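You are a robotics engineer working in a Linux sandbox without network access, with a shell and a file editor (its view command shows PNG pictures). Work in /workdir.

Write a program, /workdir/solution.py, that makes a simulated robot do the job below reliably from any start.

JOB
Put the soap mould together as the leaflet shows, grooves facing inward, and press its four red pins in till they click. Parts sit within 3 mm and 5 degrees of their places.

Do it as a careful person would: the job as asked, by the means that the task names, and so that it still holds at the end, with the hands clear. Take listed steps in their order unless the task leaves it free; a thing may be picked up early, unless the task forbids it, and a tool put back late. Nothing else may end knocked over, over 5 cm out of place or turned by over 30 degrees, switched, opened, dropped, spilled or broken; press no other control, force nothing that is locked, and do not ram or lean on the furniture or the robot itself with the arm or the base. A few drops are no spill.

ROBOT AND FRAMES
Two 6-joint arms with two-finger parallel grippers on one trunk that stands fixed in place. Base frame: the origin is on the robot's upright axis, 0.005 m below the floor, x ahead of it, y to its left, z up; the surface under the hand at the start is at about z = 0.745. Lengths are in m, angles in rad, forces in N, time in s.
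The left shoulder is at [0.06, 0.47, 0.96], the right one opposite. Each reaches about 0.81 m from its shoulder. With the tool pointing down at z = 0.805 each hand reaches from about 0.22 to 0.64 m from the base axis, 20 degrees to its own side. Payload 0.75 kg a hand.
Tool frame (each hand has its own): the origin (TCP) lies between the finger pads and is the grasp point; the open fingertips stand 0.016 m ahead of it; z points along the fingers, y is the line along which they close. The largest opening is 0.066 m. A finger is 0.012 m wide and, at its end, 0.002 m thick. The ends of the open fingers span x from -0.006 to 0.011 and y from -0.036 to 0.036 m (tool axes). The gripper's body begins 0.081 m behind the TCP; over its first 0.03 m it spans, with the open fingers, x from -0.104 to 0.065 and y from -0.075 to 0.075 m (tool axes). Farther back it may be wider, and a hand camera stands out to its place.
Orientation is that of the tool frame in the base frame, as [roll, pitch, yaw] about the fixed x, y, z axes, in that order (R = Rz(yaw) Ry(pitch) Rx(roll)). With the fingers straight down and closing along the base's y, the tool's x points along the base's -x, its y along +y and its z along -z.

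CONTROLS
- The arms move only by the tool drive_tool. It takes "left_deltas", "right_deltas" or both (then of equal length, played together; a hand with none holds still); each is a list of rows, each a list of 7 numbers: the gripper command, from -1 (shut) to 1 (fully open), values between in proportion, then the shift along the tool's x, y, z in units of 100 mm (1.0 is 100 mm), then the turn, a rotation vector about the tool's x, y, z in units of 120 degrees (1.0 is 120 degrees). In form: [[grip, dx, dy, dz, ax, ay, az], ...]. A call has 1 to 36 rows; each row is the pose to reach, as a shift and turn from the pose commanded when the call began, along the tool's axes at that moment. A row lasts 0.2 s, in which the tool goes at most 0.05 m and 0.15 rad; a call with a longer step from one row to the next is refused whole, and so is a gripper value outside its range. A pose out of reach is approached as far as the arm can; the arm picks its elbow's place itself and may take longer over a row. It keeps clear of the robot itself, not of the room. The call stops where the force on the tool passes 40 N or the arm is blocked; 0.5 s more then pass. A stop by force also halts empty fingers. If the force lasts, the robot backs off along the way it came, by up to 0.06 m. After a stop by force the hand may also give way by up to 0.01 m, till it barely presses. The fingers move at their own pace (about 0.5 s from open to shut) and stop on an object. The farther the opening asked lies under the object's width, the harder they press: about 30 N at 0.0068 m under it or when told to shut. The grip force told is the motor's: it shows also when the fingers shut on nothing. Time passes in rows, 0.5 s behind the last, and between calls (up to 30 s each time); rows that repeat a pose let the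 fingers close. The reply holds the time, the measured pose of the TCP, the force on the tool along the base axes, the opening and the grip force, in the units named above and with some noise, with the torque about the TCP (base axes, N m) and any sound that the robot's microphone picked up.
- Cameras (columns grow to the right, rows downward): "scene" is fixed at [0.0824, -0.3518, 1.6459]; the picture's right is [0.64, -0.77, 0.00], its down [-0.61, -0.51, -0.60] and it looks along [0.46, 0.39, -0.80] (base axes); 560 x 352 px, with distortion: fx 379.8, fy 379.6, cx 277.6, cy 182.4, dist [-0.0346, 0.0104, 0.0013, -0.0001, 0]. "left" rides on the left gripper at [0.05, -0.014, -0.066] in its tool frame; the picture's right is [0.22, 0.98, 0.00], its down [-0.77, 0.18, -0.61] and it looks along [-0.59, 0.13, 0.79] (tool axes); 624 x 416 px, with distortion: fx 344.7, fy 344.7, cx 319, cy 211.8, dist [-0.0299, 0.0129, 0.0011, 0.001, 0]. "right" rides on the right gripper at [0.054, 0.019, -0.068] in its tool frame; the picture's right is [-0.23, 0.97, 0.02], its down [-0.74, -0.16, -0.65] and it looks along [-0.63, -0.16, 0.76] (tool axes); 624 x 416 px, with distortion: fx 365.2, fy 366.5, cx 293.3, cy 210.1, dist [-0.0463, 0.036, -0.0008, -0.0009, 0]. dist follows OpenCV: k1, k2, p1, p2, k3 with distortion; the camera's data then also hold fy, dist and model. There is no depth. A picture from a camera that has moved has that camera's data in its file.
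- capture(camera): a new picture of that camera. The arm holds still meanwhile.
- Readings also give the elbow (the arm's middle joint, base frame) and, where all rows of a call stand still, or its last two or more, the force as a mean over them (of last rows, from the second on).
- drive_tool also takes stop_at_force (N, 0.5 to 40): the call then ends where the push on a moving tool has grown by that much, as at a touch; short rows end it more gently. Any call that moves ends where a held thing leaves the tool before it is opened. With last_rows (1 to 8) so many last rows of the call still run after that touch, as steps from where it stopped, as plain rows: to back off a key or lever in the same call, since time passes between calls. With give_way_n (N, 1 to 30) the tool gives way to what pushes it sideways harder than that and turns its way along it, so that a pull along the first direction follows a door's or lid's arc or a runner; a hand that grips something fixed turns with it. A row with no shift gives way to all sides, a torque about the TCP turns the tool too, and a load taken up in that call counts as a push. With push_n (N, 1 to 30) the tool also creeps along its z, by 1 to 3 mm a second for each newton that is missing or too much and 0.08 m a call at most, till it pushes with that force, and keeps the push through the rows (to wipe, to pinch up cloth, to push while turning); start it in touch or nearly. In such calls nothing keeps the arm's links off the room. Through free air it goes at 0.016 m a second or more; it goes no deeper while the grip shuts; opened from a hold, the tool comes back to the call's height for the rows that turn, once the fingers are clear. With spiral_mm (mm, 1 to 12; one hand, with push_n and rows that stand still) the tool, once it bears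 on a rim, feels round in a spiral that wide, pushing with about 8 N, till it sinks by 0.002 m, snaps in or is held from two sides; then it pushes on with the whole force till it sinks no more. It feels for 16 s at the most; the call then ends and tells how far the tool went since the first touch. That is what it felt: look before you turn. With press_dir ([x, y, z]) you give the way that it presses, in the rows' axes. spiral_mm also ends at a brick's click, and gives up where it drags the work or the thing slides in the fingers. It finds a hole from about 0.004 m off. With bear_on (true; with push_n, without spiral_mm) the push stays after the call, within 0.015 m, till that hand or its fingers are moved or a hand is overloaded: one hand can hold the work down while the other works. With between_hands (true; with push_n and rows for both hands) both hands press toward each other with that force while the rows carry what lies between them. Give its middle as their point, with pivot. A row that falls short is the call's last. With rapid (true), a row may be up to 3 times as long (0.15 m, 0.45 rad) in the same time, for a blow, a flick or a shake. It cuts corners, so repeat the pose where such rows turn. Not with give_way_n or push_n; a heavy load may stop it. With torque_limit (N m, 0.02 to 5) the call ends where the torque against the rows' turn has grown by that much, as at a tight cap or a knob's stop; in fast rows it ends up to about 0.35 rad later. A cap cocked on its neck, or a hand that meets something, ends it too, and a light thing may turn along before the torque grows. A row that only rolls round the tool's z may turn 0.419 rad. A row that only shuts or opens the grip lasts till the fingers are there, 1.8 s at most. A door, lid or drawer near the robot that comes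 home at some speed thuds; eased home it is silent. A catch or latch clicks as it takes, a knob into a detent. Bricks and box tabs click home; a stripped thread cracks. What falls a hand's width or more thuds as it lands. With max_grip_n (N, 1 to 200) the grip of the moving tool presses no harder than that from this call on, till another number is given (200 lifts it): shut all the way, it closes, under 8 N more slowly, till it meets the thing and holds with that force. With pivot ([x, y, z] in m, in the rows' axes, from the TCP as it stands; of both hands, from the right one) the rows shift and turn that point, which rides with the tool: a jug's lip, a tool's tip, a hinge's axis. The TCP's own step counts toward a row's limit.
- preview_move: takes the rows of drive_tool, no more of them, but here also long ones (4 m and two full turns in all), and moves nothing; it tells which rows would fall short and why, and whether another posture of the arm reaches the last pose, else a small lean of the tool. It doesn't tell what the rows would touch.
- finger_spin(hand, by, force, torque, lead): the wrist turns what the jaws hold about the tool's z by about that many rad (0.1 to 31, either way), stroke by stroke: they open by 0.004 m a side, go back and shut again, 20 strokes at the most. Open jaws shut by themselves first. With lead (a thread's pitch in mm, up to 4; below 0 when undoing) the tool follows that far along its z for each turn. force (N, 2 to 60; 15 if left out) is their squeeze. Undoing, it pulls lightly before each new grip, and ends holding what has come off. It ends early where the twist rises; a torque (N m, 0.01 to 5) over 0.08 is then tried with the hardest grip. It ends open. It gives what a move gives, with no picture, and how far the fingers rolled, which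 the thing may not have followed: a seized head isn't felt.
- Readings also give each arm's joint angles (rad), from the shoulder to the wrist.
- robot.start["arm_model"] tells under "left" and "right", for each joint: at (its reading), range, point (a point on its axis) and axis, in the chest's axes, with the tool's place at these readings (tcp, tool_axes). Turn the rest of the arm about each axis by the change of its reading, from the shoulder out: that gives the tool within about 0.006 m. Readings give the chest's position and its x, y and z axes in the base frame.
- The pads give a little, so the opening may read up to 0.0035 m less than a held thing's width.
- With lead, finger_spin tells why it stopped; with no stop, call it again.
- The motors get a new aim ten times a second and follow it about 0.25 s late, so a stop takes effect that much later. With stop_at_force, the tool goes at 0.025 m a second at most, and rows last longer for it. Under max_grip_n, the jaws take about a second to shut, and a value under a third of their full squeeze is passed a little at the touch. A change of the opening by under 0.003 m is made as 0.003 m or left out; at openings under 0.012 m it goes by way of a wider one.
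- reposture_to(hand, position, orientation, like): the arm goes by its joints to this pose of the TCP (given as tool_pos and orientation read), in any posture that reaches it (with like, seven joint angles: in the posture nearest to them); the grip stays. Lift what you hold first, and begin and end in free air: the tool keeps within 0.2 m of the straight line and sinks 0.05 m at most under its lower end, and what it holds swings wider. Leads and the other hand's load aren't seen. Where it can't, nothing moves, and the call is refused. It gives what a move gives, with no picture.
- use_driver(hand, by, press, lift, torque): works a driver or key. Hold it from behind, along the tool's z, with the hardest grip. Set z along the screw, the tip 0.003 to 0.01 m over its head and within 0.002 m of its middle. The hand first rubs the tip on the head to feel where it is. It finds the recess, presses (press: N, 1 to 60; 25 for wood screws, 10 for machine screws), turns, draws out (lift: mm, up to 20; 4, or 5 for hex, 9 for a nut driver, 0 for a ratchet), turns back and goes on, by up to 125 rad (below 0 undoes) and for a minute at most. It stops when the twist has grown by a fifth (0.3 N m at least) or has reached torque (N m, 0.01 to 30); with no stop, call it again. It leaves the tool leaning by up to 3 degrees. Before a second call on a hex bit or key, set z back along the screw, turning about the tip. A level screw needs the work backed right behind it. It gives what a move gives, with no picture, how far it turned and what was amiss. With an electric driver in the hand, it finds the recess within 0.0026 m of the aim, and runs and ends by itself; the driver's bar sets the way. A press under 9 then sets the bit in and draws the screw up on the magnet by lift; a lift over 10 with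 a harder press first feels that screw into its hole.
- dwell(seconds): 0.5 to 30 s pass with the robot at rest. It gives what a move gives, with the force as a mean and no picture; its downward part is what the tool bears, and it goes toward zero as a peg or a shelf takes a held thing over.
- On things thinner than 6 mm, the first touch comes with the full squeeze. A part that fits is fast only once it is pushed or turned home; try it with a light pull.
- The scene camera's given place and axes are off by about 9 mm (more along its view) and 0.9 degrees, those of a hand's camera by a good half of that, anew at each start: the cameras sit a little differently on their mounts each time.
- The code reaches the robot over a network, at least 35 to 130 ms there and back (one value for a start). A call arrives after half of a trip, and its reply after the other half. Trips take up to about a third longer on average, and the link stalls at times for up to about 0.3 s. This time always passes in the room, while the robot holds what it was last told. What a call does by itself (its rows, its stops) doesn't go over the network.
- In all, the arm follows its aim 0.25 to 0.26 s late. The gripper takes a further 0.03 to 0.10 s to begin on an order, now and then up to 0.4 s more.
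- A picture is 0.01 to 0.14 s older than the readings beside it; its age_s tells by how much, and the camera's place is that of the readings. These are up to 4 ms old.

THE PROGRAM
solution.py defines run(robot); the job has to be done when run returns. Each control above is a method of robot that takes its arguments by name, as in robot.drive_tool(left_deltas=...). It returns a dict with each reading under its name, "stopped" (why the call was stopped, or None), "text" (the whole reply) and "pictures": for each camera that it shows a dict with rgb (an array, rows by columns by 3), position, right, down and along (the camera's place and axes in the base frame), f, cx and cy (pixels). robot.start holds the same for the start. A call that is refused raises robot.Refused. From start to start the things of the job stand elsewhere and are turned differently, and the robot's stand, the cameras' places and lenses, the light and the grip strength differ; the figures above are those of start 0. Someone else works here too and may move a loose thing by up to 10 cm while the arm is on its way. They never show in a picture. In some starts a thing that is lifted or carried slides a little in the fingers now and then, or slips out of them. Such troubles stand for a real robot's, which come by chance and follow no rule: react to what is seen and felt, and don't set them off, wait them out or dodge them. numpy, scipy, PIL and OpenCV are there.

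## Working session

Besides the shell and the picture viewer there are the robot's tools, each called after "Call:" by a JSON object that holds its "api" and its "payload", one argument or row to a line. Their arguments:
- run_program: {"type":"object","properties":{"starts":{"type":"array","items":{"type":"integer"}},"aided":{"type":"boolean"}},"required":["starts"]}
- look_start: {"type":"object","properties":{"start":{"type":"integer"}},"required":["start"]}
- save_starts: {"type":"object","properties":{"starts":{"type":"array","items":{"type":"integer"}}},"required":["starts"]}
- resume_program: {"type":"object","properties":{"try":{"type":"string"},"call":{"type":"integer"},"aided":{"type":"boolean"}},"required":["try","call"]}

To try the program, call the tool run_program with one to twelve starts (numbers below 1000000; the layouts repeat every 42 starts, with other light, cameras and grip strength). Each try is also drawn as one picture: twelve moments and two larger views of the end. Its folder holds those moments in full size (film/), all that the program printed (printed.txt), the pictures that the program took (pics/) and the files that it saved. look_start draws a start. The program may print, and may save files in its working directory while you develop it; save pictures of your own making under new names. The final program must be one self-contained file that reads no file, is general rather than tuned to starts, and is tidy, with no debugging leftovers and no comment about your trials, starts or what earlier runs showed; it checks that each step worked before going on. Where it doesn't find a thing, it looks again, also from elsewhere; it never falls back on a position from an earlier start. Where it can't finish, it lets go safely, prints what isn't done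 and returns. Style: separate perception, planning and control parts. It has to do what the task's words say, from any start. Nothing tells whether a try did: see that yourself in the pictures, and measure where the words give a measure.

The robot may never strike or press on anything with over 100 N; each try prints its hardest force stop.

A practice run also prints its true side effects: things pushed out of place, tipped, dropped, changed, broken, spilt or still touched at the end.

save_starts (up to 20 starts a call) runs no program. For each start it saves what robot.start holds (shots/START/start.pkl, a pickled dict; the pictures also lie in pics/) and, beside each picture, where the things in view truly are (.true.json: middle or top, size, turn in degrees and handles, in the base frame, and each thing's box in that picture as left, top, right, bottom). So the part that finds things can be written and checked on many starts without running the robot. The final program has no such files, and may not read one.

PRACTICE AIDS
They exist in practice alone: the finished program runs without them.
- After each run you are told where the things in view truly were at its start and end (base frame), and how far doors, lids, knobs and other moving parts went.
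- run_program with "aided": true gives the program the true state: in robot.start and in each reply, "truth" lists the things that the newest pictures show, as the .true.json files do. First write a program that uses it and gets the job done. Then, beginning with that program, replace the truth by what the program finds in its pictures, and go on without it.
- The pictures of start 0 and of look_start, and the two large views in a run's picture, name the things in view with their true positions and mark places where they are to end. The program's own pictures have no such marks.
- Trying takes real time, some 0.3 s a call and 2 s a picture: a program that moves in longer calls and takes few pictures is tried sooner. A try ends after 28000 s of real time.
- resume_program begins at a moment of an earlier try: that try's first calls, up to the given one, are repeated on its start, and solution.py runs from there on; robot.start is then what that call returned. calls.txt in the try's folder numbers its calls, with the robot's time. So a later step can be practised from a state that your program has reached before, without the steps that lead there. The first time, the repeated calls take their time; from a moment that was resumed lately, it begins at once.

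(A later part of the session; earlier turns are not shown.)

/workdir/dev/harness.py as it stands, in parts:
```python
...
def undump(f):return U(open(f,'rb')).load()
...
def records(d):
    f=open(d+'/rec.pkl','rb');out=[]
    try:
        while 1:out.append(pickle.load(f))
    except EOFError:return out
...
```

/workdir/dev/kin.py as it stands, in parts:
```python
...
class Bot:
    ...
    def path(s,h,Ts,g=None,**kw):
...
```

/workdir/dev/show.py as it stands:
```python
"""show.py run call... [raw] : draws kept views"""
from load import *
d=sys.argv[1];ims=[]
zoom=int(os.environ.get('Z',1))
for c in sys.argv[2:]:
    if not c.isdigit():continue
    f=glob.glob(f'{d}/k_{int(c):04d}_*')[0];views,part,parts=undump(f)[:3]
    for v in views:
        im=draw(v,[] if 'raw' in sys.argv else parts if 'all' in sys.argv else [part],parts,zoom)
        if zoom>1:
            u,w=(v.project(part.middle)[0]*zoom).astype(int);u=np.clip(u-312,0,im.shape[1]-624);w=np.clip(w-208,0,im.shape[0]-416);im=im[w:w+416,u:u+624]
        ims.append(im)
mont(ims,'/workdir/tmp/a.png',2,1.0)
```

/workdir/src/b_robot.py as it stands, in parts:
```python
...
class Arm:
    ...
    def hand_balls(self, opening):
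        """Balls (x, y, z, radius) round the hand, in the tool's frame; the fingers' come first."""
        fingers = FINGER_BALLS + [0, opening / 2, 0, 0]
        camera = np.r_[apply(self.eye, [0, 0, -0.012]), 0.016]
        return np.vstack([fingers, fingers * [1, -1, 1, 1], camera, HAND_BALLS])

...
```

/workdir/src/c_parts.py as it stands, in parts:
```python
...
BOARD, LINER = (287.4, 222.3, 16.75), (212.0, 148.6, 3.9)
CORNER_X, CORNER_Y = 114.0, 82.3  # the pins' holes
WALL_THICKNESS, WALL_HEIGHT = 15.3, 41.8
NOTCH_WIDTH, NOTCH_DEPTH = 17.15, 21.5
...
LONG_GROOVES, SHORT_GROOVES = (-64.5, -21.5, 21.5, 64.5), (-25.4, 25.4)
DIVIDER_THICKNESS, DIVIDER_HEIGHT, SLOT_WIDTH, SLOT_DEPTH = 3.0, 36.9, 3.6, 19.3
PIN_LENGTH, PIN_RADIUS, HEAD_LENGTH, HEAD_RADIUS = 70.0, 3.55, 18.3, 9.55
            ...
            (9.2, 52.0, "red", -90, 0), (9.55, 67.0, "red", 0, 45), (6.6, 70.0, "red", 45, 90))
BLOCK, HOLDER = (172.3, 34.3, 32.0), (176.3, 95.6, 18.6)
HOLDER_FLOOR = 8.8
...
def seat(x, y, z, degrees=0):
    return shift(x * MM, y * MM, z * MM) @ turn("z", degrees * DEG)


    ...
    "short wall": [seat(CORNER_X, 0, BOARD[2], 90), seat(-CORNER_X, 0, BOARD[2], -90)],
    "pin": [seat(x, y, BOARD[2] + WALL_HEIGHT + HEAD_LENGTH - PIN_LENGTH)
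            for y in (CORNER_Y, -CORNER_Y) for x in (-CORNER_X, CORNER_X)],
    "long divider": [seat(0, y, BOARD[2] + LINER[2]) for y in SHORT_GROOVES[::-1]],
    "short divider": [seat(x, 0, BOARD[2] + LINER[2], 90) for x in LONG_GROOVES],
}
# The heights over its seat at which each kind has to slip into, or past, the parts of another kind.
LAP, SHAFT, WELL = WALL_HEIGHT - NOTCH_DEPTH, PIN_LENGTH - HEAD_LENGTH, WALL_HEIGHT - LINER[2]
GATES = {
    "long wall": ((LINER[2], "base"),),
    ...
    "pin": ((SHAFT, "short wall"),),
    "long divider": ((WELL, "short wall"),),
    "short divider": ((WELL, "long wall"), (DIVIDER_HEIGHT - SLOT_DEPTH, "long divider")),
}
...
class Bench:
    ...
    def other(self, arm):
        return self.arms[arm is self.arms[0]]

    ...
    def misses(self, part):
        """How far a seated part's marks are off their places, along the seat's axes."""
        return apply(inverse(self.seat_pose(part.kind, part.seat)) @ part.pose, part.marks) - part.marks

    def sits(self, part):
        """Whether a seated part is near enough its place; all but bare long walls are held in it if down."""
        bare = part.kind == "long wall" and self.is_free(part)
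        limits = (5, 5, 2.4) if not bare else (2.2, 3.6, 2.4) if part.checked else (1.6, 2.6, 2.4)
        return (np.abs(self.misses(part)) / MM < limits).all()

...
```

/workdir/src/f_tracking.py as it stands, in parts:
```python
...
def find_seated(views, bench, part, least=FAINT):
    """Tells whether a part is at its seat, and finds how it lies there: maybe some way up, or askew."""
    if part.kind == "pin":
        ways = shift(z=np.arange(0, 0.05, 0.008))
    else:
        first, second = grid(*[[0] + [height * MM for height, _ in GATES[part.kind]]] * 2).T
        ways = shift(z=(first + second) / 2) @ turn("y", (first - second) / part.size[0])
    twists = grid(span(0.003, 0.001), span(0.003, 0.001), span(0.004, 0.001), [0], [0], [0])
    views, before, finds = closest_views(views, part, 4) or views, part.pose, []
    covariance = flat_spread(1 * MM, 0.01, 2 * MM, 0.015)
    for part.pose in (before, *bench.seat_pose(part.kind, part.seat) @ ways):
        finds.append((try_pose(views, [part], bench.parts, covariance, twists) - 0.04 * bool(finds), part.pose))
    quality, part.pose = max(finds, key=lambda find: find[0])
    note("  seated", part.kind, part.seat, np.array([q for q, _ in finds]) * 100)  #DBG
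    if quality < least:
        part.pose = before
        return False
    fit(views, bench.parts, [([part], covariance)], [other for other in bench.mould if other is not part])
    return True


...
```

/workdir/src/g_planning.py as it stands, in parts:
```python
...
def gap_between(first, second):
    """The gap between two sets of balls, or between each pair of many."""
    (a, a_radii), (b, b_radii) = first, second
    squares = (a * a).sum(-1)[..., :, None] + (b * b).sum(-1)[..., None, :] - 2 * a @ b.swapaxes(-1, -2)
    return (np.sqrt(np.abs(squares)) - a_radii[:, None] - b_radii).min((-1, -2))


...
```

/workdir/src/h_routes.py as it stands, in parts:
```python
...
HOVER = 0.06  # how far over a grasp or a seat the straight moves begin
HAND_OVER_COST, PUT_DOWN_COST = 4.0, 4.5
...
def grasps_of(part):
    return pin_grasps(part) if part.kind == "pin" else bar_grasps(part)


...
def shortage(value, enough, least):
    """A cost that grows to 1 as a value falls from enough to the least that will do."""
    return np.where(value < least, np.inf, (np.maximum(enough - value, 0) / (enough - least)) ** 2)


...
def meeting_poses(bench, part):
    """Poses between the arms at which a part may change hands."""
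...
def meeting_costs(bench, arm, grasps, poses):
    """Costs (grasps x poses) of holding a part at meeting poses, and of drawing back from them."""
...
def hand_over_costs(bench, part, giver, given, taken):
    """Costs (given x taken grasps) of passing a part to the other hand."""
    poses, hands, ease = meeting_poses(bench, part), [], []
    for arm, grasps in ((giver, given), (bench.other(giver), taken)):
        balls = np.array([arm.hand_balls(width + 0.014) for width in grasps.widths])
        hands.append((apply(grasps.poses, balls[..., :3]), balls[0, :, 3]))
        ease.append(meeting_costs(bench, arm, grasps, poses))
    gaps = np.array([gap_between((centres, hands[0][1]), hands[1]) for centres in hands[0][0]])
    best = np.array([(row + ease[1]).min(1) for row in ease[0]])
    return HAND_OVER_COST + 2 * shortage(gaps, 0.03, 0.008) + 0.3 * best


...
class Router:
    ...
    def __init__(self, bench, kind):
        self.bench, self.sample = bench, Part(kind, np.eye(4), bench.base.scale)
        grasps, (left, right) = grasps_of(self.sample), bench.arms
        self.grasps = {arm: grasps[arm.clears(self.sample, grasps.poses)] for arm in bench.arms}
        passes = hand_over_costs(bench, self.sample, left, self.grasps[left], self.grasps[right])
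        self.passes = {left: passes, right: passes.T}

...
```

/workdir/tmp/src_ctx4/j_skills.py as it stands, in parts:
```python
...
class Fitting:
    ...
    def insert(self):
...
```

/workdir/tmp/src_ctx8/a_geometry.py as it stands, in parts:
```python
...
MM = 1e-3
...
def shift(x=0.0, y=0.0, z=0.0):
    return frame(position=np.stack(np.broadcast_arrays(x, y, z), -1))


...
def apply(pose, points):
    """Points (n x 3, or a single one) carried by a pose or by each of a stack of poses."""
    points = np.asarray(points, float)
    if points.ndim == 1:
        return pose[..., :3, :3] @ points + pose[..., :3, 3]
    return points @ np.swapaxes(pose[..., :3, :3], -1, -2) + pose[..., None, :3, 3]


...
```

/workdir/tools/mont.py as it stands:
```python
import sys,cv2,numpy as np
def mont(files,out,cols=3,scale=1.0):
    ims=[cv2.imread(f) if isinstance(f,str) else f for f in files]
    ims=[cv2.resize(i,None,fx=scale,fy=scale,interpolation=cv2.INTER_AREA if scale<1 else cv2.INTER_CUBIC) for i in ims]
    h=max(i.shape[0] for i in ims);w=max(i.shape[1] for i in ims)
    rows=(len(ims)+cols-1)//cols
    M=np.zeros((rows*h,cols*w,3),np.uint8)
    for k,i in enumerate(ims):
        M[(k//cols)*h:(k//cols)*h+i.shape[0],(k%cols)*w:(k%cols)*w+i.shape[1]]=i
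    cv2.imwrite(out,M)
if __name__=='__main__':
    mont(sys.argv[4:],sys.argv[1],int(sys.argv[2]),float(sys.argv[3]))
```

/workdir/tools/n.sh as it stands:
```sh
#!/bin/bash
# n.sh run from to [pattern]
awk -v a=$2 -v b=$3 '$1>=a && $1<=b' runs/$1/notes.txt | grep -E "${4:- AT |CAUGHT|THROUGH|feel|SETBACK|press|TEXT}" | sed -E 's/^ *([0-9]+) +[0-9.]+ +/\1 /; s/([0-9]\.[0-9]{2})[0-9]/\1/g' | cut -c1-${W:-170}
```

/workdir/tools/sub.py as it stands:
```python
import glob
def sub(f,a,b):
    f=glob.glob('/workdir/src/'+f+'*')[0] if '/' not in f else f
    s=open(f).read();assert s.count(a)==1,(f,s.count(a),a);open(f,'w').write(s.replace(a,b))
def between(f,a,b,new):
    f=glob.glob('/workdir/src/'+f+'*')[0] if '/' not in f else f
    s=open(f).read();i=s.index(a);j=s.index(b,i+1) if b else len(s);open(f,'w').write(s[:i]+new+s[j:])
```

```bash
cd /workdir && cat src/d_vision.py
```

```text
# ==================================================================================================
# Perception: fitting the models' edges to pictures
# ==================================================================================================

# Log colour to brightness, red against green, and yellow against blue.
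OPPONENT = np.array([[1 / 3, 1 / 3, 1 / 3], [1.2, -1.2, 0], [0.5, 0.5, -1]], np.float32)
# Passes of a fit: how many pixels to search across each edge, and the shrinking match widths.
FINE = ((5, (2, 1.5, 1)), (3, (1, 0.8, 0.8)))
WIDE = ((12, (6, 5, 4, 3, 2)),) + FINE
CAMERA_SLACK = (0.6 * MM, 0.002)  # how far a calibrated camera may be from where it is reckoned

# How materials look: where each of the three tones, taken against the mat, fades in and out.
LOOKS = {"mat": ((-1.0, -0.6, 0.4, 0.7), (-0.7, -0.5, -0.16, -0.08), (-0.25, -0.15, 0.15, 0.3)),
         "wall": ((-0.4, 0.5, 8, 9), (-0.1, 0.0, 0.65, 0.85), (0.12, 0.25, 8, 9)),
         "white": ((-0.2, 0.7, 8, 9), (-0.2, -0.1, 0.12, 0.22), (-0.2, -0.1, 0.12, 0.22)),
         "blue": ((-0.8, 0.5, 8, 9), (-9, -8, -0.15, -0.05), (-9, -8, -0.17, -0.08)),
         "block": ((-9, -8, 0.6, 0.9), (0.0, 0.1, 0.65, 0.85), (-0.1, 0.05, 0.6, 0.8)),
         "red": ((-1.6, -1.0, 8, 9), (0.55, 0.85, 8, 9), (-9, -8, 1.5, 2.0))}


def tone(rgb):
    return np.log(np.asarray(rgb, np.float32) + 12) @ OPPONENT.T


TONES = tone(list(COLOURS.values()))


def is_white(tones):
    return length(tones[..., 1:] - TONES[MATERIAL["white"], 1:]) < 0.01


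def spread(position, angle):
    """Covariance of a twist that is equally unsure in all directions."""
    return np.diag([position ** 2] * 3 + [angle ** 2] * 3)


def flat_spread(position, yaw, height=0.05 * MM, tilt=1e-4):
    """Covariance of the twist of a thing that stands on a level surface."""
    return np.diag(np.square([position, position, height, tilt, tilt, yaw]))


def camera_pose(picture):
    axes = np.array([picture["right"], picture["down"], picture["along"]]).T
    return frame(Rotation.from_matrix(axes).as_matrix(), picture["position"])


class View:
    """A picture with its camera's pose and a mask of where the robot hides the table."""

    def __init__(self, picture, arms, arm=None):
        self.rgb = np.ascontiguousarray(picture["rgb"], np.uint8)
        self.focal = np.array([picture["f"], picture.get("fy", picture["f"])])
        self.centre = np.array([picture["cx"], picture["cy"]])
        self.distortion = np.array(picture.get("dist", np.zeros(5)))
        self.arm, self.reckoned = arm, camera_pose(picture)
        self.postures = {each: (each.joints, each.opening) for each in arms}
        self.reckon()

    @property
    def joints(self):
        return self.postures[self.arm][0]

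    def reckon(self):
        """Works out the camera's pose and the mask from the arms' present calibration."""
        self.pose = self.reckoned = self.arm.camera(self.joints) if self.arm else self.reckoned
        self.hidden = np.zeros(self.rgb.shape[:2], np.uint8)
        for arm, posture in self.postures.items():
            self.hide(arm, *posture)
        self.hidden = cv2.dilate(self.hidden, np.ones((7, 7), np.uint8))
        self.hidden[:2] = self.hidden[-2:] = self.hidden[:, :2] = self.hidden[:, -2:] = 1

    def hide(self, arm, joints, opening):
        tool, heights = arm.tool(joints), np.linspace(FINGER[0, 0], FINGER[-1, 0], 16)
        for finger in finger_points(opening, heights):
            pixels, depth = self.project(apply(tool, finger).reshape(4, -1, 3))
            for k in range(len(heights) - 1):
                corners = pixels[:, k:k + 2][depth[:, k:k + 2] > 0.004]
                if len(corners) > 2:
                    hull = cv2.convexHull(np.round(corners).astype(np.int32))
                    cv2.fillConvexPoly(self.hidden, hull, 1)
                    cv2.polylines(self.hidden, [hull], True, 1, 7 if arm is self.arm else 1)
        if arm is not self.arm:
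            centres, radii = arm.balls(joints, opening)
            body = apply(inverse(tool), centres)[:, 2] < -0.065
            for pixel, depth, radius in zip(*self.project(centres[body]), radii[body]):
                if depth > radius:
                    size = 1.1 * radius * self.focal[0] / depth
                    cv2.circle(self.hidden, (int(pixel[0]), int(pixel[1])), int(size), 1, -1)

    def pixels(self, local):
        """Where points given in the camera's frame fall in the picture."""
        depth = np.maximum(local[..., 2], 1e-3)
        x, y = local[..., 0] / depth, local[..., 1] / depth
        k1, k2, p1, p2, k3 = self.distortion
        r = np.minimum(x * x + y * y, 1.8)
        gain, near = 1 + r * (k1 + r * (k2 + r * k3)), r < 1.8
        bent = np.stack([x * gain + near * (2 * p1 * x * y + p2 * (r + 2 * x * x)),
                         y * gain + near * (p1 * (r + 2 * y * y) + 2 * p2 * x * y)], -1)
        return bent * self.focal + self.centre

    def project(self, points):
        local = (points - self.pose[:3, 3]) @ self.pose[:3, :3]
        return self.pixels(local), local[..., 2]

    def shows(self, pixels):
        rows, columns = self.hidden.shape
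        u = np.clip(pixels[..., 0] + 0.5, 0, columns - 1).astype(int)
        v = np.clip(pixels[..., 1] + 0.5, 0, rows - 1).astype(int)
        return self.hidden[v, u] == 0

    def colours(self, pixels):
        return cv2.remap(self.rgb, pixels.astype(np.float32), None, cv2.INTER_LINEAR,
                         borderMode=cv2.BORDER_REPLICATE).astype(np.float32)

    def likeness(self, material):
        """How much each pixel looks like a material, from 0 to 1."""
        tones = tone(cv2.GaussianBlur(self.rgb, (3, 3), 0.6))
        green = tones[::4, ::4][(tones[::4, ::4, 1] < -0.1) & (self.hidden[::4, ::4] == 0)]
        tones -= (np.median(green, 0) if len(green) > 200 else TONES[MATERIAL["mat"]]) * [1, 0, 0.6]
        fades = [np.interp(tones[..., k], bounds, (0, 1, 1, 0)) for k, bounds in enumerate(LOOKS[material])]
        return np.prod(fades, 0, np.float32)


def cast_rays(eye, rays, parts):
    """How far each ray goes till it meets a part, and the tone expected there."""
    reach, tones = np.full(len(rays), np.inf), np.tile(TONES[MATERIAL["mat"]], (len(rays), 1))
    for part in parts:
        shape, axes = part.shape, part.pose[:3, :3]
        origin, local = (eye - part.pose[:3, 3]) @ axes / part.scale, rays @ axes / part.scale + 1e-12
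        near = np.nonzero(box_entry(origin, local, shape.low, shape.high)[0] < reach)[0]
        if not len(near):
            continue
        entry, by_axis = box_entry(origin, local[near, None], shape.boxes[:, 0], shape.boxes[:, 1])
        first = np.nonzero(entry.min(1) < reach[near])[0]
        box, hit = entry[first].argmin(1), near[first]
        reach[hit], axis = entry[first, box], by_axis[first, box].argmax(1)
        level = origin[axis] + local[hit, axis] * reach[hit]
        recessed = (level > shape.low[axis] + 1e-4) & (level < shape.high[axis] - 1e-4)
        tones[hit] = TONES[shape.materials[box]]
        tones[hit, 0] -= (np.abs(axes[2, axis]) < 0.5) * (0.5 + 0.35 * recessed)
    return reach, tones


class Trace:
    """A part's visible edge samples in one view, with the picture's edges found across them."""

    def __init__(self, view, part, scene, radius):
        self.view, self.part, self.radius = view, part, radius
        eye = view.pose[:3, 3]
        blockers = [p for p in scene if p is not part] + ([] if part.kind == "pin" else [part])
        rows = part.shape.outline(apply(inverse(part.pose), eye) / part.scale)
        points = apply(part.pose, rows[:, :3] * part.scale)
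        pixels, depth = view.project(points)
        tangents, rays = rows[:, 3:6] @ part.pose[:3, :3].T, unit(points - eye)
        across = np.cross(tangents, rays)
        keep = np.nonzero(view.shows(pixels) & (depth > 0.02) & (length(across) > 0.25))[0]
        if len(keep):
            keep = keep[cast_rays(eye, rays[keep], blockers)[0] > length(points[keep] - eye) - 0.6 * MM]
        self.count = len(keep)
        if not self.count:
            return
        rows, points, rays, across = rows[keep], points[keep], rays[keep], across[keep]
        aside = unit(across) * 1.5 / view.focal[0]
        left, right = np.split(cast_rays(eye, np.r_[rays + aside, rays - aside], blockers)[1], 2)
        paint = rows[:, 7].astype(int)
        left[paint != UNPAINTED] = TONES[paint[paint != UNPAINTED]]
        self.local, self.origin = rows[:, :3], pixels[keep]
        self.weight = rows[:, 6] * length(across) * (length(left - right) > 0.05)
        self.weight[is_white(left) & is_white(right)] *= 0.5
        along = unit(view.project(points + 1e-4 * tangents[keep])[0] - self.origin)
        coarseness = np.maximum(part.shape.softness * view.focal[0] / depth[keep, None], 1)
        self.normal = along[:, ::-1] * [1, -1] / coarseness
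        self.find_edges(along * coarseness, left[:, None], right[:, None])

    def find_edges(self, along, left, right):
        """Rates colour steps across each sample by how well they agree with the expected step."""
        steps = span(self.radius + 2, 0.5)
        line = self.origin[:, None] + along[:, None, ::-1] * [1, -1] * steps[:, None]
        profile = sum(self.view.colours(line + k * along[:, None]) for k in (-0.8, 0, 0.8)) / 3
        after, before = (profile[:, 4:] + profile[:, 3:-1]) / 2, (profile[:, :-4] + profile[:, 1:-3]) / 2
        change = (2 * (after - before) / (after + before + 24)) @ OPPONENT.T
        size = length(change) + 1e-6
        expected, least = left - right, 0.0
        if self.part.kind == "pin":  # it is glossy, and may show against anything
            expected, least = (left - tone(before)) * [0.25, 1, 1], 0.25
        agreement = np.clip(((change * unit(expected)).sum(2) / size - 0.1) / 0.6, least, 1)
        response = agreement * size ** 2 / (size ** 2 + 0.01) * self.view.shows(line[:, 2:-2])
        self.response = response[:, 1:-1]
        slope = length(after - before)
        a, b, c = slope[:, :-2], slope[:, 1:-1], slope[:, 2:]
        peak = (b > a) & (b >= c)
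        place = np.where(peak, steps[3:-3] + 0.25 * (a - c) / np.minimum(a - 2 * b + c, -1e-6), 999)
        best = np.argsort(-self.response * peak, axis=1)[:, :4]
        self.strength = np.take_along_axis(self.response * peak, best, 1)
        self.place = np.take_along_axis(place, best, 1)

    def match(self, width):
        """Pairs each sample with an edge; gives the misses in pixels and how much each counts."""
        view = self.view
        self.points = apply(self.part.pose, self.local * self.part.scale)
        pixels, depth = view.project(self.points)
        misses = ((pixels - self.origin) * self.normal).sum(1)[:, None] - self.place
        belief = self.strength * np.exp(-0.5 * np.minimum((misses / width) ** 2, 60))
        best = np.arange(self.count), belief.argmax(1)
        slant = (self.points - view.pose[:3, 3]) @ view.pose[:3, :2] / depth[:, None]
        pull = np.c_[self.normal, -(self.normal * slant).sum(1)] * (view.focal[0] / depth)[:, None]
        self.pull = pull @ view.pose[:3, :3].T
        return misses[best], self.weight * belief[best] ** 2 / (belief.sum(1) + 0.05)

    def slopes(self, pivot):
        """How the last misses change when the part moves by a twist about the pivot."""
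        return np.c_[self.pull, np.cross(self.points - pivot, self.pull)]


def trace_all(views, parts, scene, radius):
    traces = (Trace(view, part, scene, radius) for view in views for part in parts)
    return [trace for trace in traces if trace.count]


@dataclass
class Fit:
    """How well the pictures bear out a fit."""
    traces: list
    information: np.ndarray  # from the pictures alone, on the twists of the groups, then the views

    def evidence(self, *parts, width=1.0):
        """The weight of the edge samples that were found, and of all that should show."""
        traces = [t for t in self.traces if not parts or t.part in parts]
        return sum(t.match(width)[1].sum() for t in traces), sum(t.weight.sum() for t in traces)

    def quality(self, *parts):
        found, expected = self.evidence(*parts)
        return found / (expected + 15)


def fit(views, scene, groups=(), fixed=(), passes=FINE, slack=CAMERA_SLACK):
    """Adjusts the views' poses and those of some groups of parts until the edges agree.

    A group is a list of parts that move as one, with the covariance of its first part's twist.
    The fixed parts only serve to place the cameras; the scene's parts may hide others.
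    """
    slot = {part: k for k, (parts, _) in enumerate(groups) for part in parts}
    movers = [parts[0] for parts, _ in groups] + list(views)
    homes = [parts[0].pose for parts, _ in groups] + [view.reckoned for view in views]
    priors = np.linalg.inv([covariance for _, covariance in groups] + [spread(*slack)] * len(views))
    blocks = np.arange(6 * len(movers)).reshape(-1, 6)
    for radius, widths in passes:
        traces = trace_all(views, [*slot, *fixed], scene, radius)
        for width in widths:
            normal, push = np.zeros((blocks.size, blocks.size)), np.zeros(blocks.size)
            for trace in traces:
                miss, weight = trace.match(width)
                slopes, block = -trace.slopes(trace.view.pose[:3, 3]), blocks[movers.index(trace.view)]
                if trace.part in slot:
                    k = slot[trace.part]
                    slopes, block = np.c_[slopes, trace.slopes(movers[k].pose[:3, 3])], np.r_[block, blocks[k]]
                weighted = slopes.T * weight / width ** 2
                normal[np.ix_(block, block)] += weighted @ slopes
                push[block] -= weighted @ miss
            information = normal.copy()
            strays = offset(np.array([mover.pose for mover in movers]), np.array(homes))
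            for block, prior, stray in zip(blocks, priors, strays):
                normal[np.ix_(block, block)] += prior
                push[block] -= prior @ stray
            twists = np.linalg.solve(normal, push).reshape(-1, 6)
            for (parts, _), twist in zip(groups, twists):
                move_together(parts, nudge(parts[0].pose, twist))
            for view, twist in zip(views, twists[len(groups):]):
                view.pose = nudge(view.pose, twist)
    return Fit(traces, information)


def move_together(parts, pose):
    """Gives the first part this pose, and carries the others along."""
    motion = pose @ inverse(parts[0].pose)
    for part in parts[1:]:
        part.pose = motion @ part.pose
    parts[0].pose = pose


def best_twist(views, parts, scene, twists, pivot, radius, blur=2):
    """Of many small twists of some parts about a pivot, the one that lays most edges on edges."""
    traces = trace_all(views, parts, scene, radius)
    if not traces:
        return np.zeros(6)
    for trace in traces:
        trace.match(1.0)
    slopes = np.concatenate([trace.slopes(pivot) for trace in traces])
    response = np.concatenate([trace.response * trace.weight[:, None] for trace in traces])
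    stride = 1 + len(slopes) * len(twists) // 4_000_000
    slopes, response = slopes[::stride], response[::stride].astype(np.float32)
    response = cv2.GaussianBlur(cv2.dilate(response, np.ones((1, 2 * blur + 1))), (4 * blur + 1, 1), blur)
    response[:, [0, -1]] = 0
    column = np.clip(2 * (twists @ slopes.T + radius) + 0.5, 0, response.shape[1] - 1).astype(np.int16)
    modesty = 1 - 0.08 * length(twists / (np.abs(twists).max(0) + 1e-3))
    return twists[(response[np.arange(len(slopes)), column].sum(1) * modesty).argmax()]
```

```bash
cd /workdir && export OPENBLAS_NUM_THREADS=1 && python dev/show.py runs/028_start13 895 && cp tmp/a.png tmp/b.png && python dev/show.py runs/028_start17 645 && cp tmp/a.png tmp/c.png && python dev/show.py runs/028_start3 997 && python -c "
import cv2,numpy as np
cv2.imwrite('tmp/a.png',np.vstack([cv2.imread('tmp/%s.png'%k) for k in 'bca']))"
```

```text
(no output)
```

View /workdir/tmp/a.png

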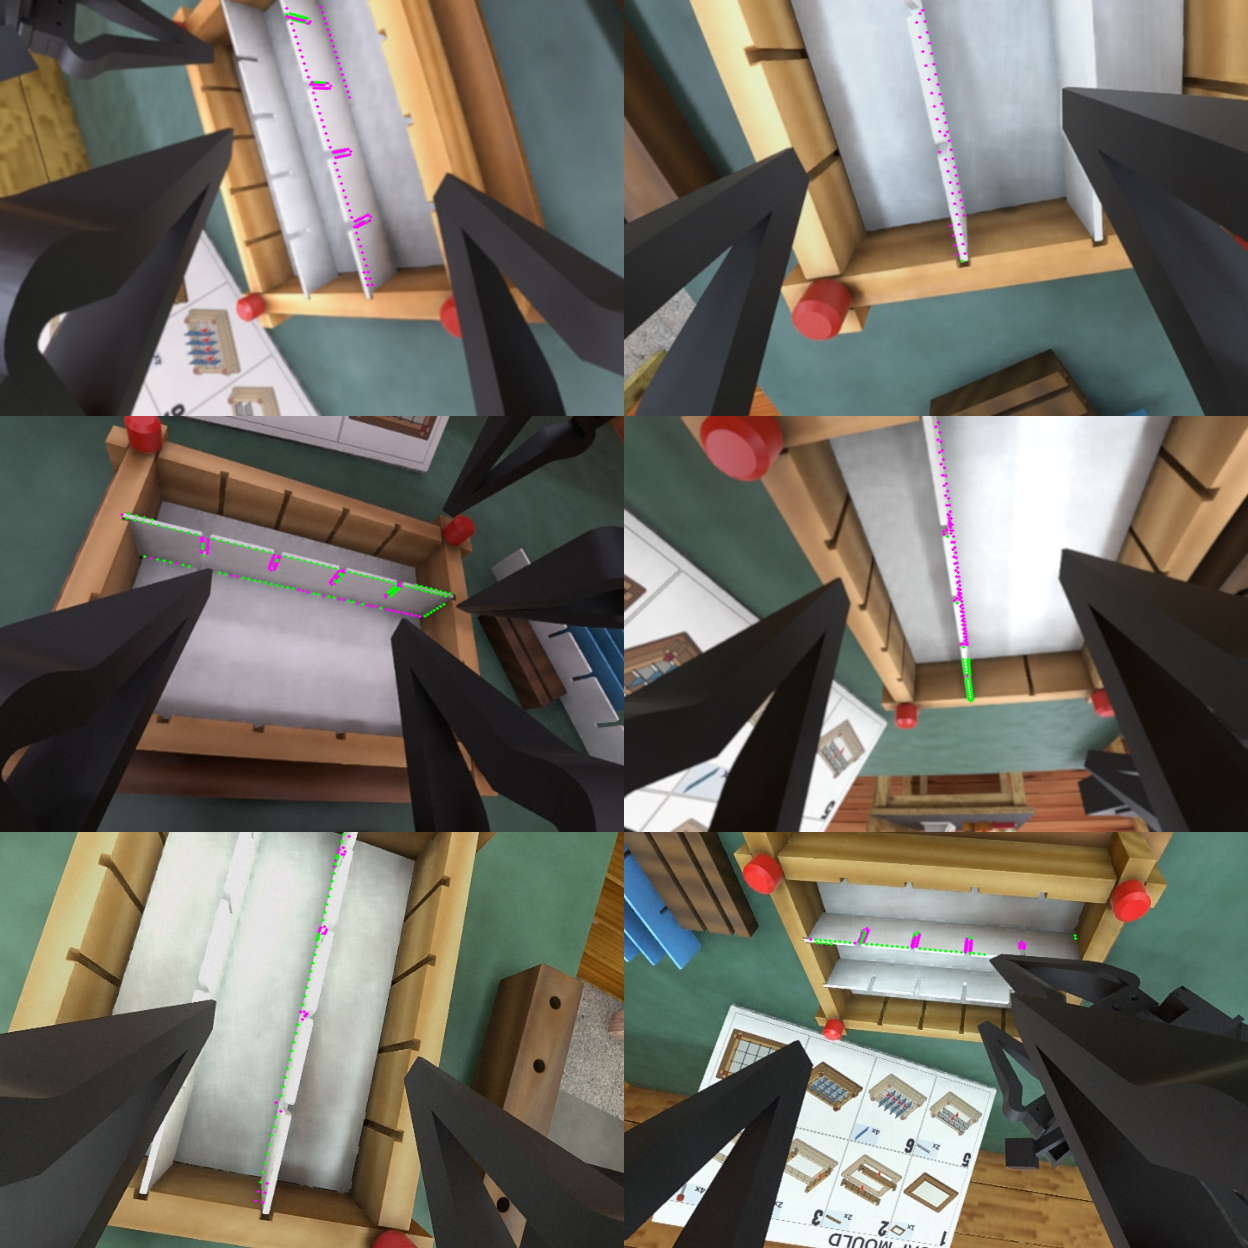

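```bash
cd /workdir && export OPENBLAS_NUM_THREADS=1 && cat > tmp/t.py <<'EOF'
import sys;sys.path.insert(0,'dev')
from load import *
for s in (4,9,13,1,11,15,17):
    d=f'runs/028_start{s}';R=records(d);T={}
    for c,n,kw,r in R[-60:]:
        for t in r.get('truth') or []:T[t['name']]=t
    j=undump(sorted(glob.glob(d+'/ck_*'))[-1]);sc=j.bench.base.scale
    z0=T['long mould wall']['foot_top_z'][0]
    print(s,round(sc,3),{k[:7]:(np.round((np.array(t['foot_top_z'])-z0)*1e3/sc,1).tolist()) for k,t in T.items() if 'leaf' not in k})
print(T['long divider'])
EOF
python tmp/t.py; grep -h "seated long divider" runs/02[4-8]*/notes.txt | awk '{gsub(/\[/,"",$7); print int($7)}' | sort -n | uniq -c | awk '{printf "%s:%s ",$2,$1}'; echo; grep -h "seated short divider" runs/02[4-8]*/notes.txt | awk '{gsub(/\[/,"",$7); print int($7/5)*5}' | sort -n | uniq -c | awk '{printf "%s:%s ",$2,$1}'; echo; grep -h "PLACED .* False" runs/02[4-8]*/notes.txt | grep -v pin
```

```text
4 0.982 {'long mo': [0.0, 42.8], 'short m': [0.0, 42.8], 'long di': [5.1, 42.8], 'short d': [5.1, 42.8], 'locking': [-9.2, 61.1], 'mould b': [-17.3, 5.1], 'pin blo': [-17.3, 15.3], 'divider': [-16.3, 2.0]}
9 0.977 {'long mo': [0.0, 42.0], 'short m': [0.0, 42.0], 'long di': [4.1, 42.0], 'short d': [4.1, 42.0], 'locking': [-10.2, 60.4], 'mould b': [-17.4, 4.1], 'pin blo': [-17.4, 15.4], 'divider': [-17.4, 1.0]}
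13 1.036 {'long mo': [0.0, 41.5], 'short m': [0.0, 41.5], 'long di': [4.8, 41.5], 'short d': [4.8, 41.5], 'locking': [-9.7, 59.9], 'mould b': [-17.4, 4.8], 'pin blo': [-17.4, 14.5], 'divider': [-17.4, 1.9]}
1 0.979 {'long mo': [0.0, 42.9], 'short m': [0.0, 42.9], 'long di': [5.1, 42.9], 'short d': [5.1, 42.9], 'locking': [-9.2, 61.3], 'mould b': [-17.4, 5.1], 'pin blo': [-17.4, 15.3], 'divider': [-17.4, 2.0]}
11 0.994 {'long mo': [0.0, 42.3], 'short m': [0.0, 42.3], 'long di': [5.0, 42.3], 'short d': [5.0, 42.3], 'locking': [-9.1, 60.4], 'mould b': [-17.1, 5.0], 'pin blo': [-17.1, 15.1], 'divider': [-17.1, 2.0]}
15 0.98 {'long mo': [0.0, 41.8], 'short m': [0.0, 41.8], 'long di': [4.1, 41.8], 'short d': [4.1, 41.8], 'locking': [-10.2, 60.2], 'mould b': [-17.4, 4.1], 'pin blo': [-17.4, 17.4], 'divider': [-17.4, 2.0]}
17 0.988 {'long mo': [0.0, 42.5], 'short m': [0.0, 42.5], 'long di': [5.1, 42.5], 'short d': [5.1, 42.5], 'locking': [-9.1, 60.7], 'mould b': [-17.2, 5.1], 'pin blo': [-17.2, 15.2], 'divider': [-17.2, 2.0]}
{'name': 'long divider', 'centre': [0.435, 0.01, 0.771], 'size': [0.216, 0.003, 0.037], 'yaw': 100.0, 'tilt': 0, 'foot_top_z': [0.753, 0.79]}
0:3 1:3 2:2 3:6 4:6 5:4 6:3 7:2 8:2 17:1 18:2 19:1 20:1 21:1 22:4 23:3 24:2 25:4 26:3 27:1 29:1 30:2 31:3 32:4 33:1 34:1 35:5 36:4 38:1 39:6 40:4 41:1 42:1 43:3 44:2 45:3 47:2 48:3 50:3 51:2 53:3 54:1 55:1 58:1 60:1 61:2 62:1 63:2 64:3 65:1 67:1 68:3 69:1 70:3 71:8 72:2 74:2 75:1 77:1 
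0:12 5:7 15:1 25:1 30:1 40:6 45:10 50:22 55:42 60:36 65:4 
 167  253.1 PLACED long wall 0 False [-0.2 -1.4 -0.5 -0.2 -2.7 -0.4 -0.2 -2.3 -0.4]
 858  788.5 PLACED long wall 1 False [0.6 -3.5 0.5 0.6 0.2 -0.1 0.7 -2.5 0.2]
 858  788.5 PLACED long wall 0 False [11.5 -23.0 0.2 10.3 2.7 0.4 10.9 -10.7 0.3]
 858  788.5 PLACED long wall 1 False [0.9 -3.1 0.1 0.8 0.6 -0.0 0.9 -2.4 0.0]
 882  842.0 PLACED long wall 1 False [0.9 -3.6 0.3 0.9 0.2 -0.1 1.0 -2.6 0.1]
 974  988.3 PLACED long wall 0 False [4.0 -5.9 0.5 3.9 1.7 1.4 3.9 -1.9 0.9]
 998 1038.7 PLACED long wall 0 False [4.1 -6.0 0.3 4.0 1.1 1.1 3.9 -2.1 0.7]
1028 1103.1 PLACED long wall 0 False [4.1 -6.4 0.6 4.0 1.3 0.2 4.1 -2.7 0.4]
1052 1152.6 PLACED long wall 0 False [3.5 -4.2 1.1 3.5 1.4 -0.0 3.7 -1.3 0.5]
1018 1276.3 PLACED short divider 3 False [1.3 -3.2 0.2 1.3 -2.8 0.8 1.2 -0.6 0.4]
 704  642.4 PLACED short wall 1 False [2.6 -2.2 21.5 2.6 1.4 22.5 2.4 -0.2 22.0]
 704  642.4 PLACED long wall 1 False [-1.1 -1.9 0.4 -1.1 -6.3 0.4 -1.1 -4.0 0.4]
 704  642.4 PLACED long wall 1 False [-0.9 -1.8 0.4 -1.0 -6.1 0.5 -1.0 -3.9 0.5]
 825  757.7 PLACED long wall 1 False [0.5 0.5 1.1 0.5 -1.1 0.6 0.5 -3.2 0.7]
1223 1501.8 PLACED short divider 1 False [0.7 3.2 0.3 0.7 3.1 0.6 0.6 0.4 0.4]
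 235  358.0 PLACED long wall 0 False [-1.6 -1.6 0.1 -1.6 -0.1 0.3 -1.6 -0.9 0.2]
 235  358.0 PLACED long wall 0 False [-1.6 -1.6 0.1 -1.6 -0.1 0.3 -1.6 -0.9 0.2]
 162  246.2 PLACED long wall 0 False [-1.8 -0.6 -0.9 -1.9 -4.6 -0.1 -2.0 -2.8 -0.5]
 192  284.6 PLACED long wall 0 False [-1.4 -0.4 -0.4 -1.5 -4.3 0.1 -1.5 -2.7 -0.1]
 645  863.9 PLACED long divider 0 False [-2.0 0.9 1.4 -2.0 -0.1 2.9 -2.2 0.1 2.1]
 997 1227.3 PLACED long divider 1 False [0.9 3.5 -3.2 0.9 2.5 -2.9 0.8 3.6 -3.1]
```

```bash
cd /workdir && cat > tmp/e.py <<'EOF'
exec(open('tools/sub.py').read())
sub('c_', """    "long divider": [seat(0, y, BOARD[2] + LINER[2]) for y in SHORT_GROOVES[::-1]],
    "short divider": [seat(x, 0, BOARD[2] + LINER[2], 90) for x in LONG_GROOVES],""",
"""    "long divider": [seat(0, y, RIM - DIVIDER_HEIGHT) for y in SHORT_GROOVES[::-1]],
    "short divider": [seat(x, 0, RIM - DIVIDER_HEIGHT, 90) for x in LONG_GROOVES],""")
sub('c_', """    "pin": [seat(x, y, BOARD[2] + WALL_HEIGHT + HEAD_LENGTH - PIN_LENGTH)
            for y in (CORNER_Y, -CORNER_Y) for x in (-CORNER_X, CORNER_X)],""",
"""    "pin": [seat(x, y, RIM - SHAFT) for y in (CORNER_Y, -CORNER_Y) for x in (-CORNER_X, CORNER_X)],""")
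sub('c_', """LAP, SHAFT, WELL = WALL_HEIGHT - NOTCH_DEPTH, PIN_LENGTH - HEAD_LENGTH, WALL_HEIGHT - LINER[2]
""", "")
sub('c_', """BLOCK, HOLDER = (172.3""", """RIM, LAP, SHAFT = BOARD[2] + WALL_HEIGHT, WALL_HEIGHT - NOTCH_DEPTH, PIN_LENGTH - HEAD_LENGTH
BLOCK, HOLDER = (172.3""")
sub('c_', """((WELL, "short wall"),),""", """((DIVIDER_HEIGHT, "short wall"),),""")
sub('c_', """((WELL, "long wall"), (""", """((DIVIDER_HEIGHT, "long wall"), (""")
sub('c_', """        return (np.abs(self.misses(part)) / MM < limits).all()""",
"""        misses = self.misses(part) / MM
        return (np.c_[np.abs(misses[:, :2]), misses[:, 2]] < limits).all()""")
sub('f_', """    if quality < least:
        part.pose = before
        return False""", """    if quality < least * (0.55 if part.kind == "long divider" else 1):  # white on white
        part.pose = before
        return False""")
sub('h_', """    poses, hands, ease = meeting_poses(bench, part), [], []
    for arm, grasps in ((giver, given), (bench.other(giver), taken)):
        balls = np.array([arm.hand_balls(width + 0.014) for width in grasps.widths])
        hands.append((apply(grasps.poses, balls[..., :3]), balls[0, :, 3]))
        ease.append(meeting_costs(bench, arm, grasps, poses))
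    gaps = np.array([gap_between((centres, hands[0][1]), hands[1]) for centres in hands[0][0]])
    best = np.array([(row + ease[1]).min(1) for row in ease[0]])
    return HAND_OVER_COST + 2 * shortage(gaps, 0.03, 0.008) + 0.3 * best""",
"""    def hands(arm, grasps, back):
        balls = np.array([arm.hand_balls(width + 0.014) for width in grasps.widths])
        return apply(grasps.poses @ shift(z=-back), balls[..., :3]), balls[0, :, 3]

    poses, taker = meeting_poses(bench, part), bench.other(giver)
    coming = [hands(taker, taken, back) for back in np.linspace(0, HOVER, 4)]
    waiting, radii = hands(giver, given, 0)
    gaps = np.min([[gap_between((centres, radii), balls) for centres in waiting] for balls in coming], 0)
    taking = meeting_costs(bench, taker, taken, poses)
    best = np.array([(giving + taking).min(1) for giving in meeting_costs(bench, giver, given, poses)])
    return HAND_OVER_COST + 2 * shortage(gaps, 0.03, 0.008) + 0.3 * best""")
sub('h_', """        grasps, (left, right) = grasps_of(self.sample), bench.arms
""", """        grasps = grasps_of(self.sample)
""")
sub('h_', """        passes = hand_over_costs(bench, self.sample, left, self.grasps[left], self.grasps[right])
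        self.passes = {left: passes, right: passes.T}""",
"""        self.passes = {arm: hand_over_costs(bench, self.sample, arm, own, self.grasps[bench.other(arm)])
                       for arm, own in self.grasps.items()}""")
EOF
python tmp/e.py; grep -n "PIN_LENGTH - HEAD_LENGTH\b" src/*; cat dev/fits.py | head -40; for s in 4 9 13 1 3 11 15 17; do echo -n "$s: "; grep -h CAUGHT runs/028_start$s/notes.txt | awk '{ if ($4=="pin") print $4,$5,int($6); else print $4,$5,$6,int($7)}' | uniq -c | awk '{printf "%s; ",$0}' | tr -s ' '; echo; done
```

```text
src/c_parts.py:15:PIN_SLOPE = (HEAD_RADIUS - PIN_RADIUS) / (PIN_LENGTH - HEAD_LENGTH)  # of a pin that lies flat
src/c_parts.py:18:RIM, LAP, SHAFT = BOARD[2] + WALL_HEIGHT, WALL_HEIGHT - NOTCH_DEPTH, PIN_LENGTH - HEAD_LENGTH
src/c_parts.py:106:        neck, head = PIN_LENGTH - HEAD_LENGTH, 0.95 * HEAD_RADIUS
src/c_parts.py:111:        eye, neck, up = eye / MM, PIN_LENGTH - HEAD_LENGTH, np.array([0, 0, 1.0])
src/c_parts.py:223:            head = [0, 0, PIN_LENGTH - HEAD_LENGTH / 2, HEAD_RADIUS]
src/e_finding.py:295:        steepest = np.arcsin(min((head[2] - bench.table) / (PIN_LENGTH - HEAD_LENGTH / 2) / MM, 1))
src/h_routes.py:40:    heights = np.array([PIN_LENGTH - HEAD_LENGTH / 2, *SHAFT_HOLDS]) * MM * part.scale
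exec(open('/workdir/dev/load.py').read())
import re
M=pickle.load(open('tmp/moves.pkl','rb'));X=[]
for d,side,seq in M:
    if not re.search(sys.argv[1],d):continue
    Q={m['c']:m['q'] for m in seq};cur=None
    for l in open(d+'/notes.txt'):
        w=l.split()
        if len(w)<3 or not w[0].isdigit():continue
        c=int(w[0])
        if w[2] in('ROUTE','SETBACK','FINISH'):
            if cur and cur['q']:X.append(cur)
            cur=None
            if ' fit '+side[0].upper() in l:cur=dict(kind=l.split(' fit')[0].split(maxsplit=4)[4],q=[],n=0,lat=[],d=d,c=c,tr=0)
        elif cur:
            if w[2]=='CAUGHT':cur['n']+=1
            if w[2] in('guide','settle') and c in Q:cur['q'].append(Q[c])
            if w[2]=='guide':
                v=np.array(l.split('[')[1].split(']')[0].split(),float).reshape(-1,3);cur['lat'].append(length(v.mean(0)[:2]))
for kind in SEATS:
  for lo,hi in ((.3,.55),(.55,.7),(.7,.9),(.9,1.2),(1.2,3)):
    s=[x for x in X if x['kind']==kind and lo<np.median(x['q'],0)[2]-ELBOW_CRANK<hi]
    if s:print(f"{kind:14} {lo} {hi} n={len(s):2} trims {np.median([len(x['q']) for x in s]):3.0f} lat {np.median(sum([x['lat'] for x in s],[]) or [0]):.2f} caught",*[x['n'] for x in s])
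4:  1 long wall 1 3; 2 short wall 1 20; 1 short wall 0 3; 2 pin 3 51; 1 long divider 1 37; 1 short divider 0 17; 
9:  3 short wall 1 20; 2 short wall 1 3; 1 short wall 0 3; 5 pin 1 51; 1 short divider 3 37; 3 short divider 0 37; 
13:  1 long wall 1 3; 1 short wall 1 20; 1 short wall 1 41; 2 short wall 1 20; 1 short wall 1 3; 1 short wall 0 3; 1 pin 3 51; 11 short divider 2 37; 
1:  1 long wall 1 3; 4 short wall 0 20; 2 short divider 1 37; 1 short divider 1 17; 
3:  2 short wall 1 20; 2 short wall 0 20; 2 short wall 0 3; 1 pin 3 51; 3 long divider 0 37; 
11:  1 short wall 1 20; 1 short wall 0 20; 4 short wall 0 3; 1 pin 0 51; 1 long divider 1 37; 2 short divider 2 37; 3 short divider 3 17; 1 short divider 0 17; 2 short divider 1 37; 
15:  1 short wall 1 20; 1 short wall 0 20; 1 short wall 0 3; 1 long divider 0 37; 1 short divider 3 37; 1 short divider 1 37; 2 short divider 0 37; 
17:  2 short wall 0 3; 2 short divider 1 37; 
```

```bash
cd /workdir && W=150 tools/n.sh 028_start13 1130 1300 "ROUTE| AT |SETBACK|TEXT|CAUGHT|THROUGH|watcher"
```

```text
1130 ROUTE 2.6 short divider fit R 2
1131 watcher 0.76 0.91 [78.5 -203.5 107.1]
1134 AT 39.25 [1.9 1.2 39.6 1.6 -0.7 42.9] push 0.70 
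1138 AT 39.25 [0.8 1.3 29.1 0.4 0.6 22.9] push 0.33 
1144 AT 39.25 [-0.1 -0.3 12.2 -0.6 -0.7 5.3] push -0.17 
1152 AT 39.25 [0.6 1.3 0.1 0.4 1.5 0.4] push -1.62 
1152 CAUGHT short divider 2 37.90 [0.0 1.0] [1.0 1.0]
1157 AT 39.25 [-0.4 0.4 26.9 -0.7 0.9 21.9] push -0.24 
1163 AT 39.25 [0.3 1.8 13.0 -0.0 1.8 6.7] push 0.72 
1169 AT 39.25 [0.5 -2.3 2.0 0.2 -1.1 -3.9] push -5.31 
1179 AT 39.25 [1.0 1.6 1.6 0.1 0.6 -11.1] push 4.53 
1179 CAUGHT short divider 2 37.90 [1.0 0.0] [1.0 0.0]
1187 AT 39.25 [0.4 0.1 28.8 0.3 2.2 24.0] push -0.15 
1194 AT 39.25 [-0.5 1.1 12.3 -0.6 0.4 7.0] push -2.79 
1203 AT 39.25 [1.9 3.4 0.5 1.9 1.3 0.5] push -2.50 
1203 CAUGHT short divider 2 37.90 [0.0 1.0] [1.0 1.0]
1208 AT 39.25 [-0.2 0.7 32.0 -0.3 2.1 27.9] push -6.07 
1216 AT 39.25 [0.2 0.5 8.2 0.2 -0.1 5.7] push -1.28 
1225 AT 39.25 [1.9 1.3 -0.0 2.0 2.4 -0.1] push 0.49 
1225 CAUGHT short divider 2 37.90 [0.0 1.0] [1.0 1.0]
1231 AT 39.25 [0.2 0.3 28.2 0.1 0.3 24.1] push -0.49 
1238 AT 39.25 [0.1 1.0 9.3 -0.0 -0.1 5.3] push 1.00 
1245 AT 39.25 [1.4 2.3 1.2 1.3 0.6 -0.7] push 0.59 
1245 CAUGHT short divider 2 37.90 [0.0 1.0] [1.0 1.0]
1251 AT 39.25 [-0.3 -0.5 27.9 -0.4 1.4 21.6] push -0.53 
1257 AT 39.25 [0.6 0.3 13.9 0.5 1.8 7.9] push -2.16 
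1262 AT 39.25 [2.0 -0.6 -0.8 1.9 -0.1 0.2] push -0.67 
1262 CAUGHT short divider 2 37.90 [0.0 1.0] [1.0 1.0]
1268 AT 39.25 [0.4 -0.7 28.3 0.2 -1.3 22.7] push 0.18 
1275 AT 39.25 [1.3 1.4 14.1 1.1 1.0 7.3] push -3.17 
1292 AT 39.25 [1.6 2.2 2.9 1.4 1.5 0.5] push -3.51 
1292 CAUGHT short divider 2 37.90 [0.0 1.0] [1.0 1.0]
1293 SETBACK the short divider does not go in
1298 ROUTE 4.5 short divider fit R 2
1299 watcher 0.78 0.88 [77.8 -203.7 107.0]
```

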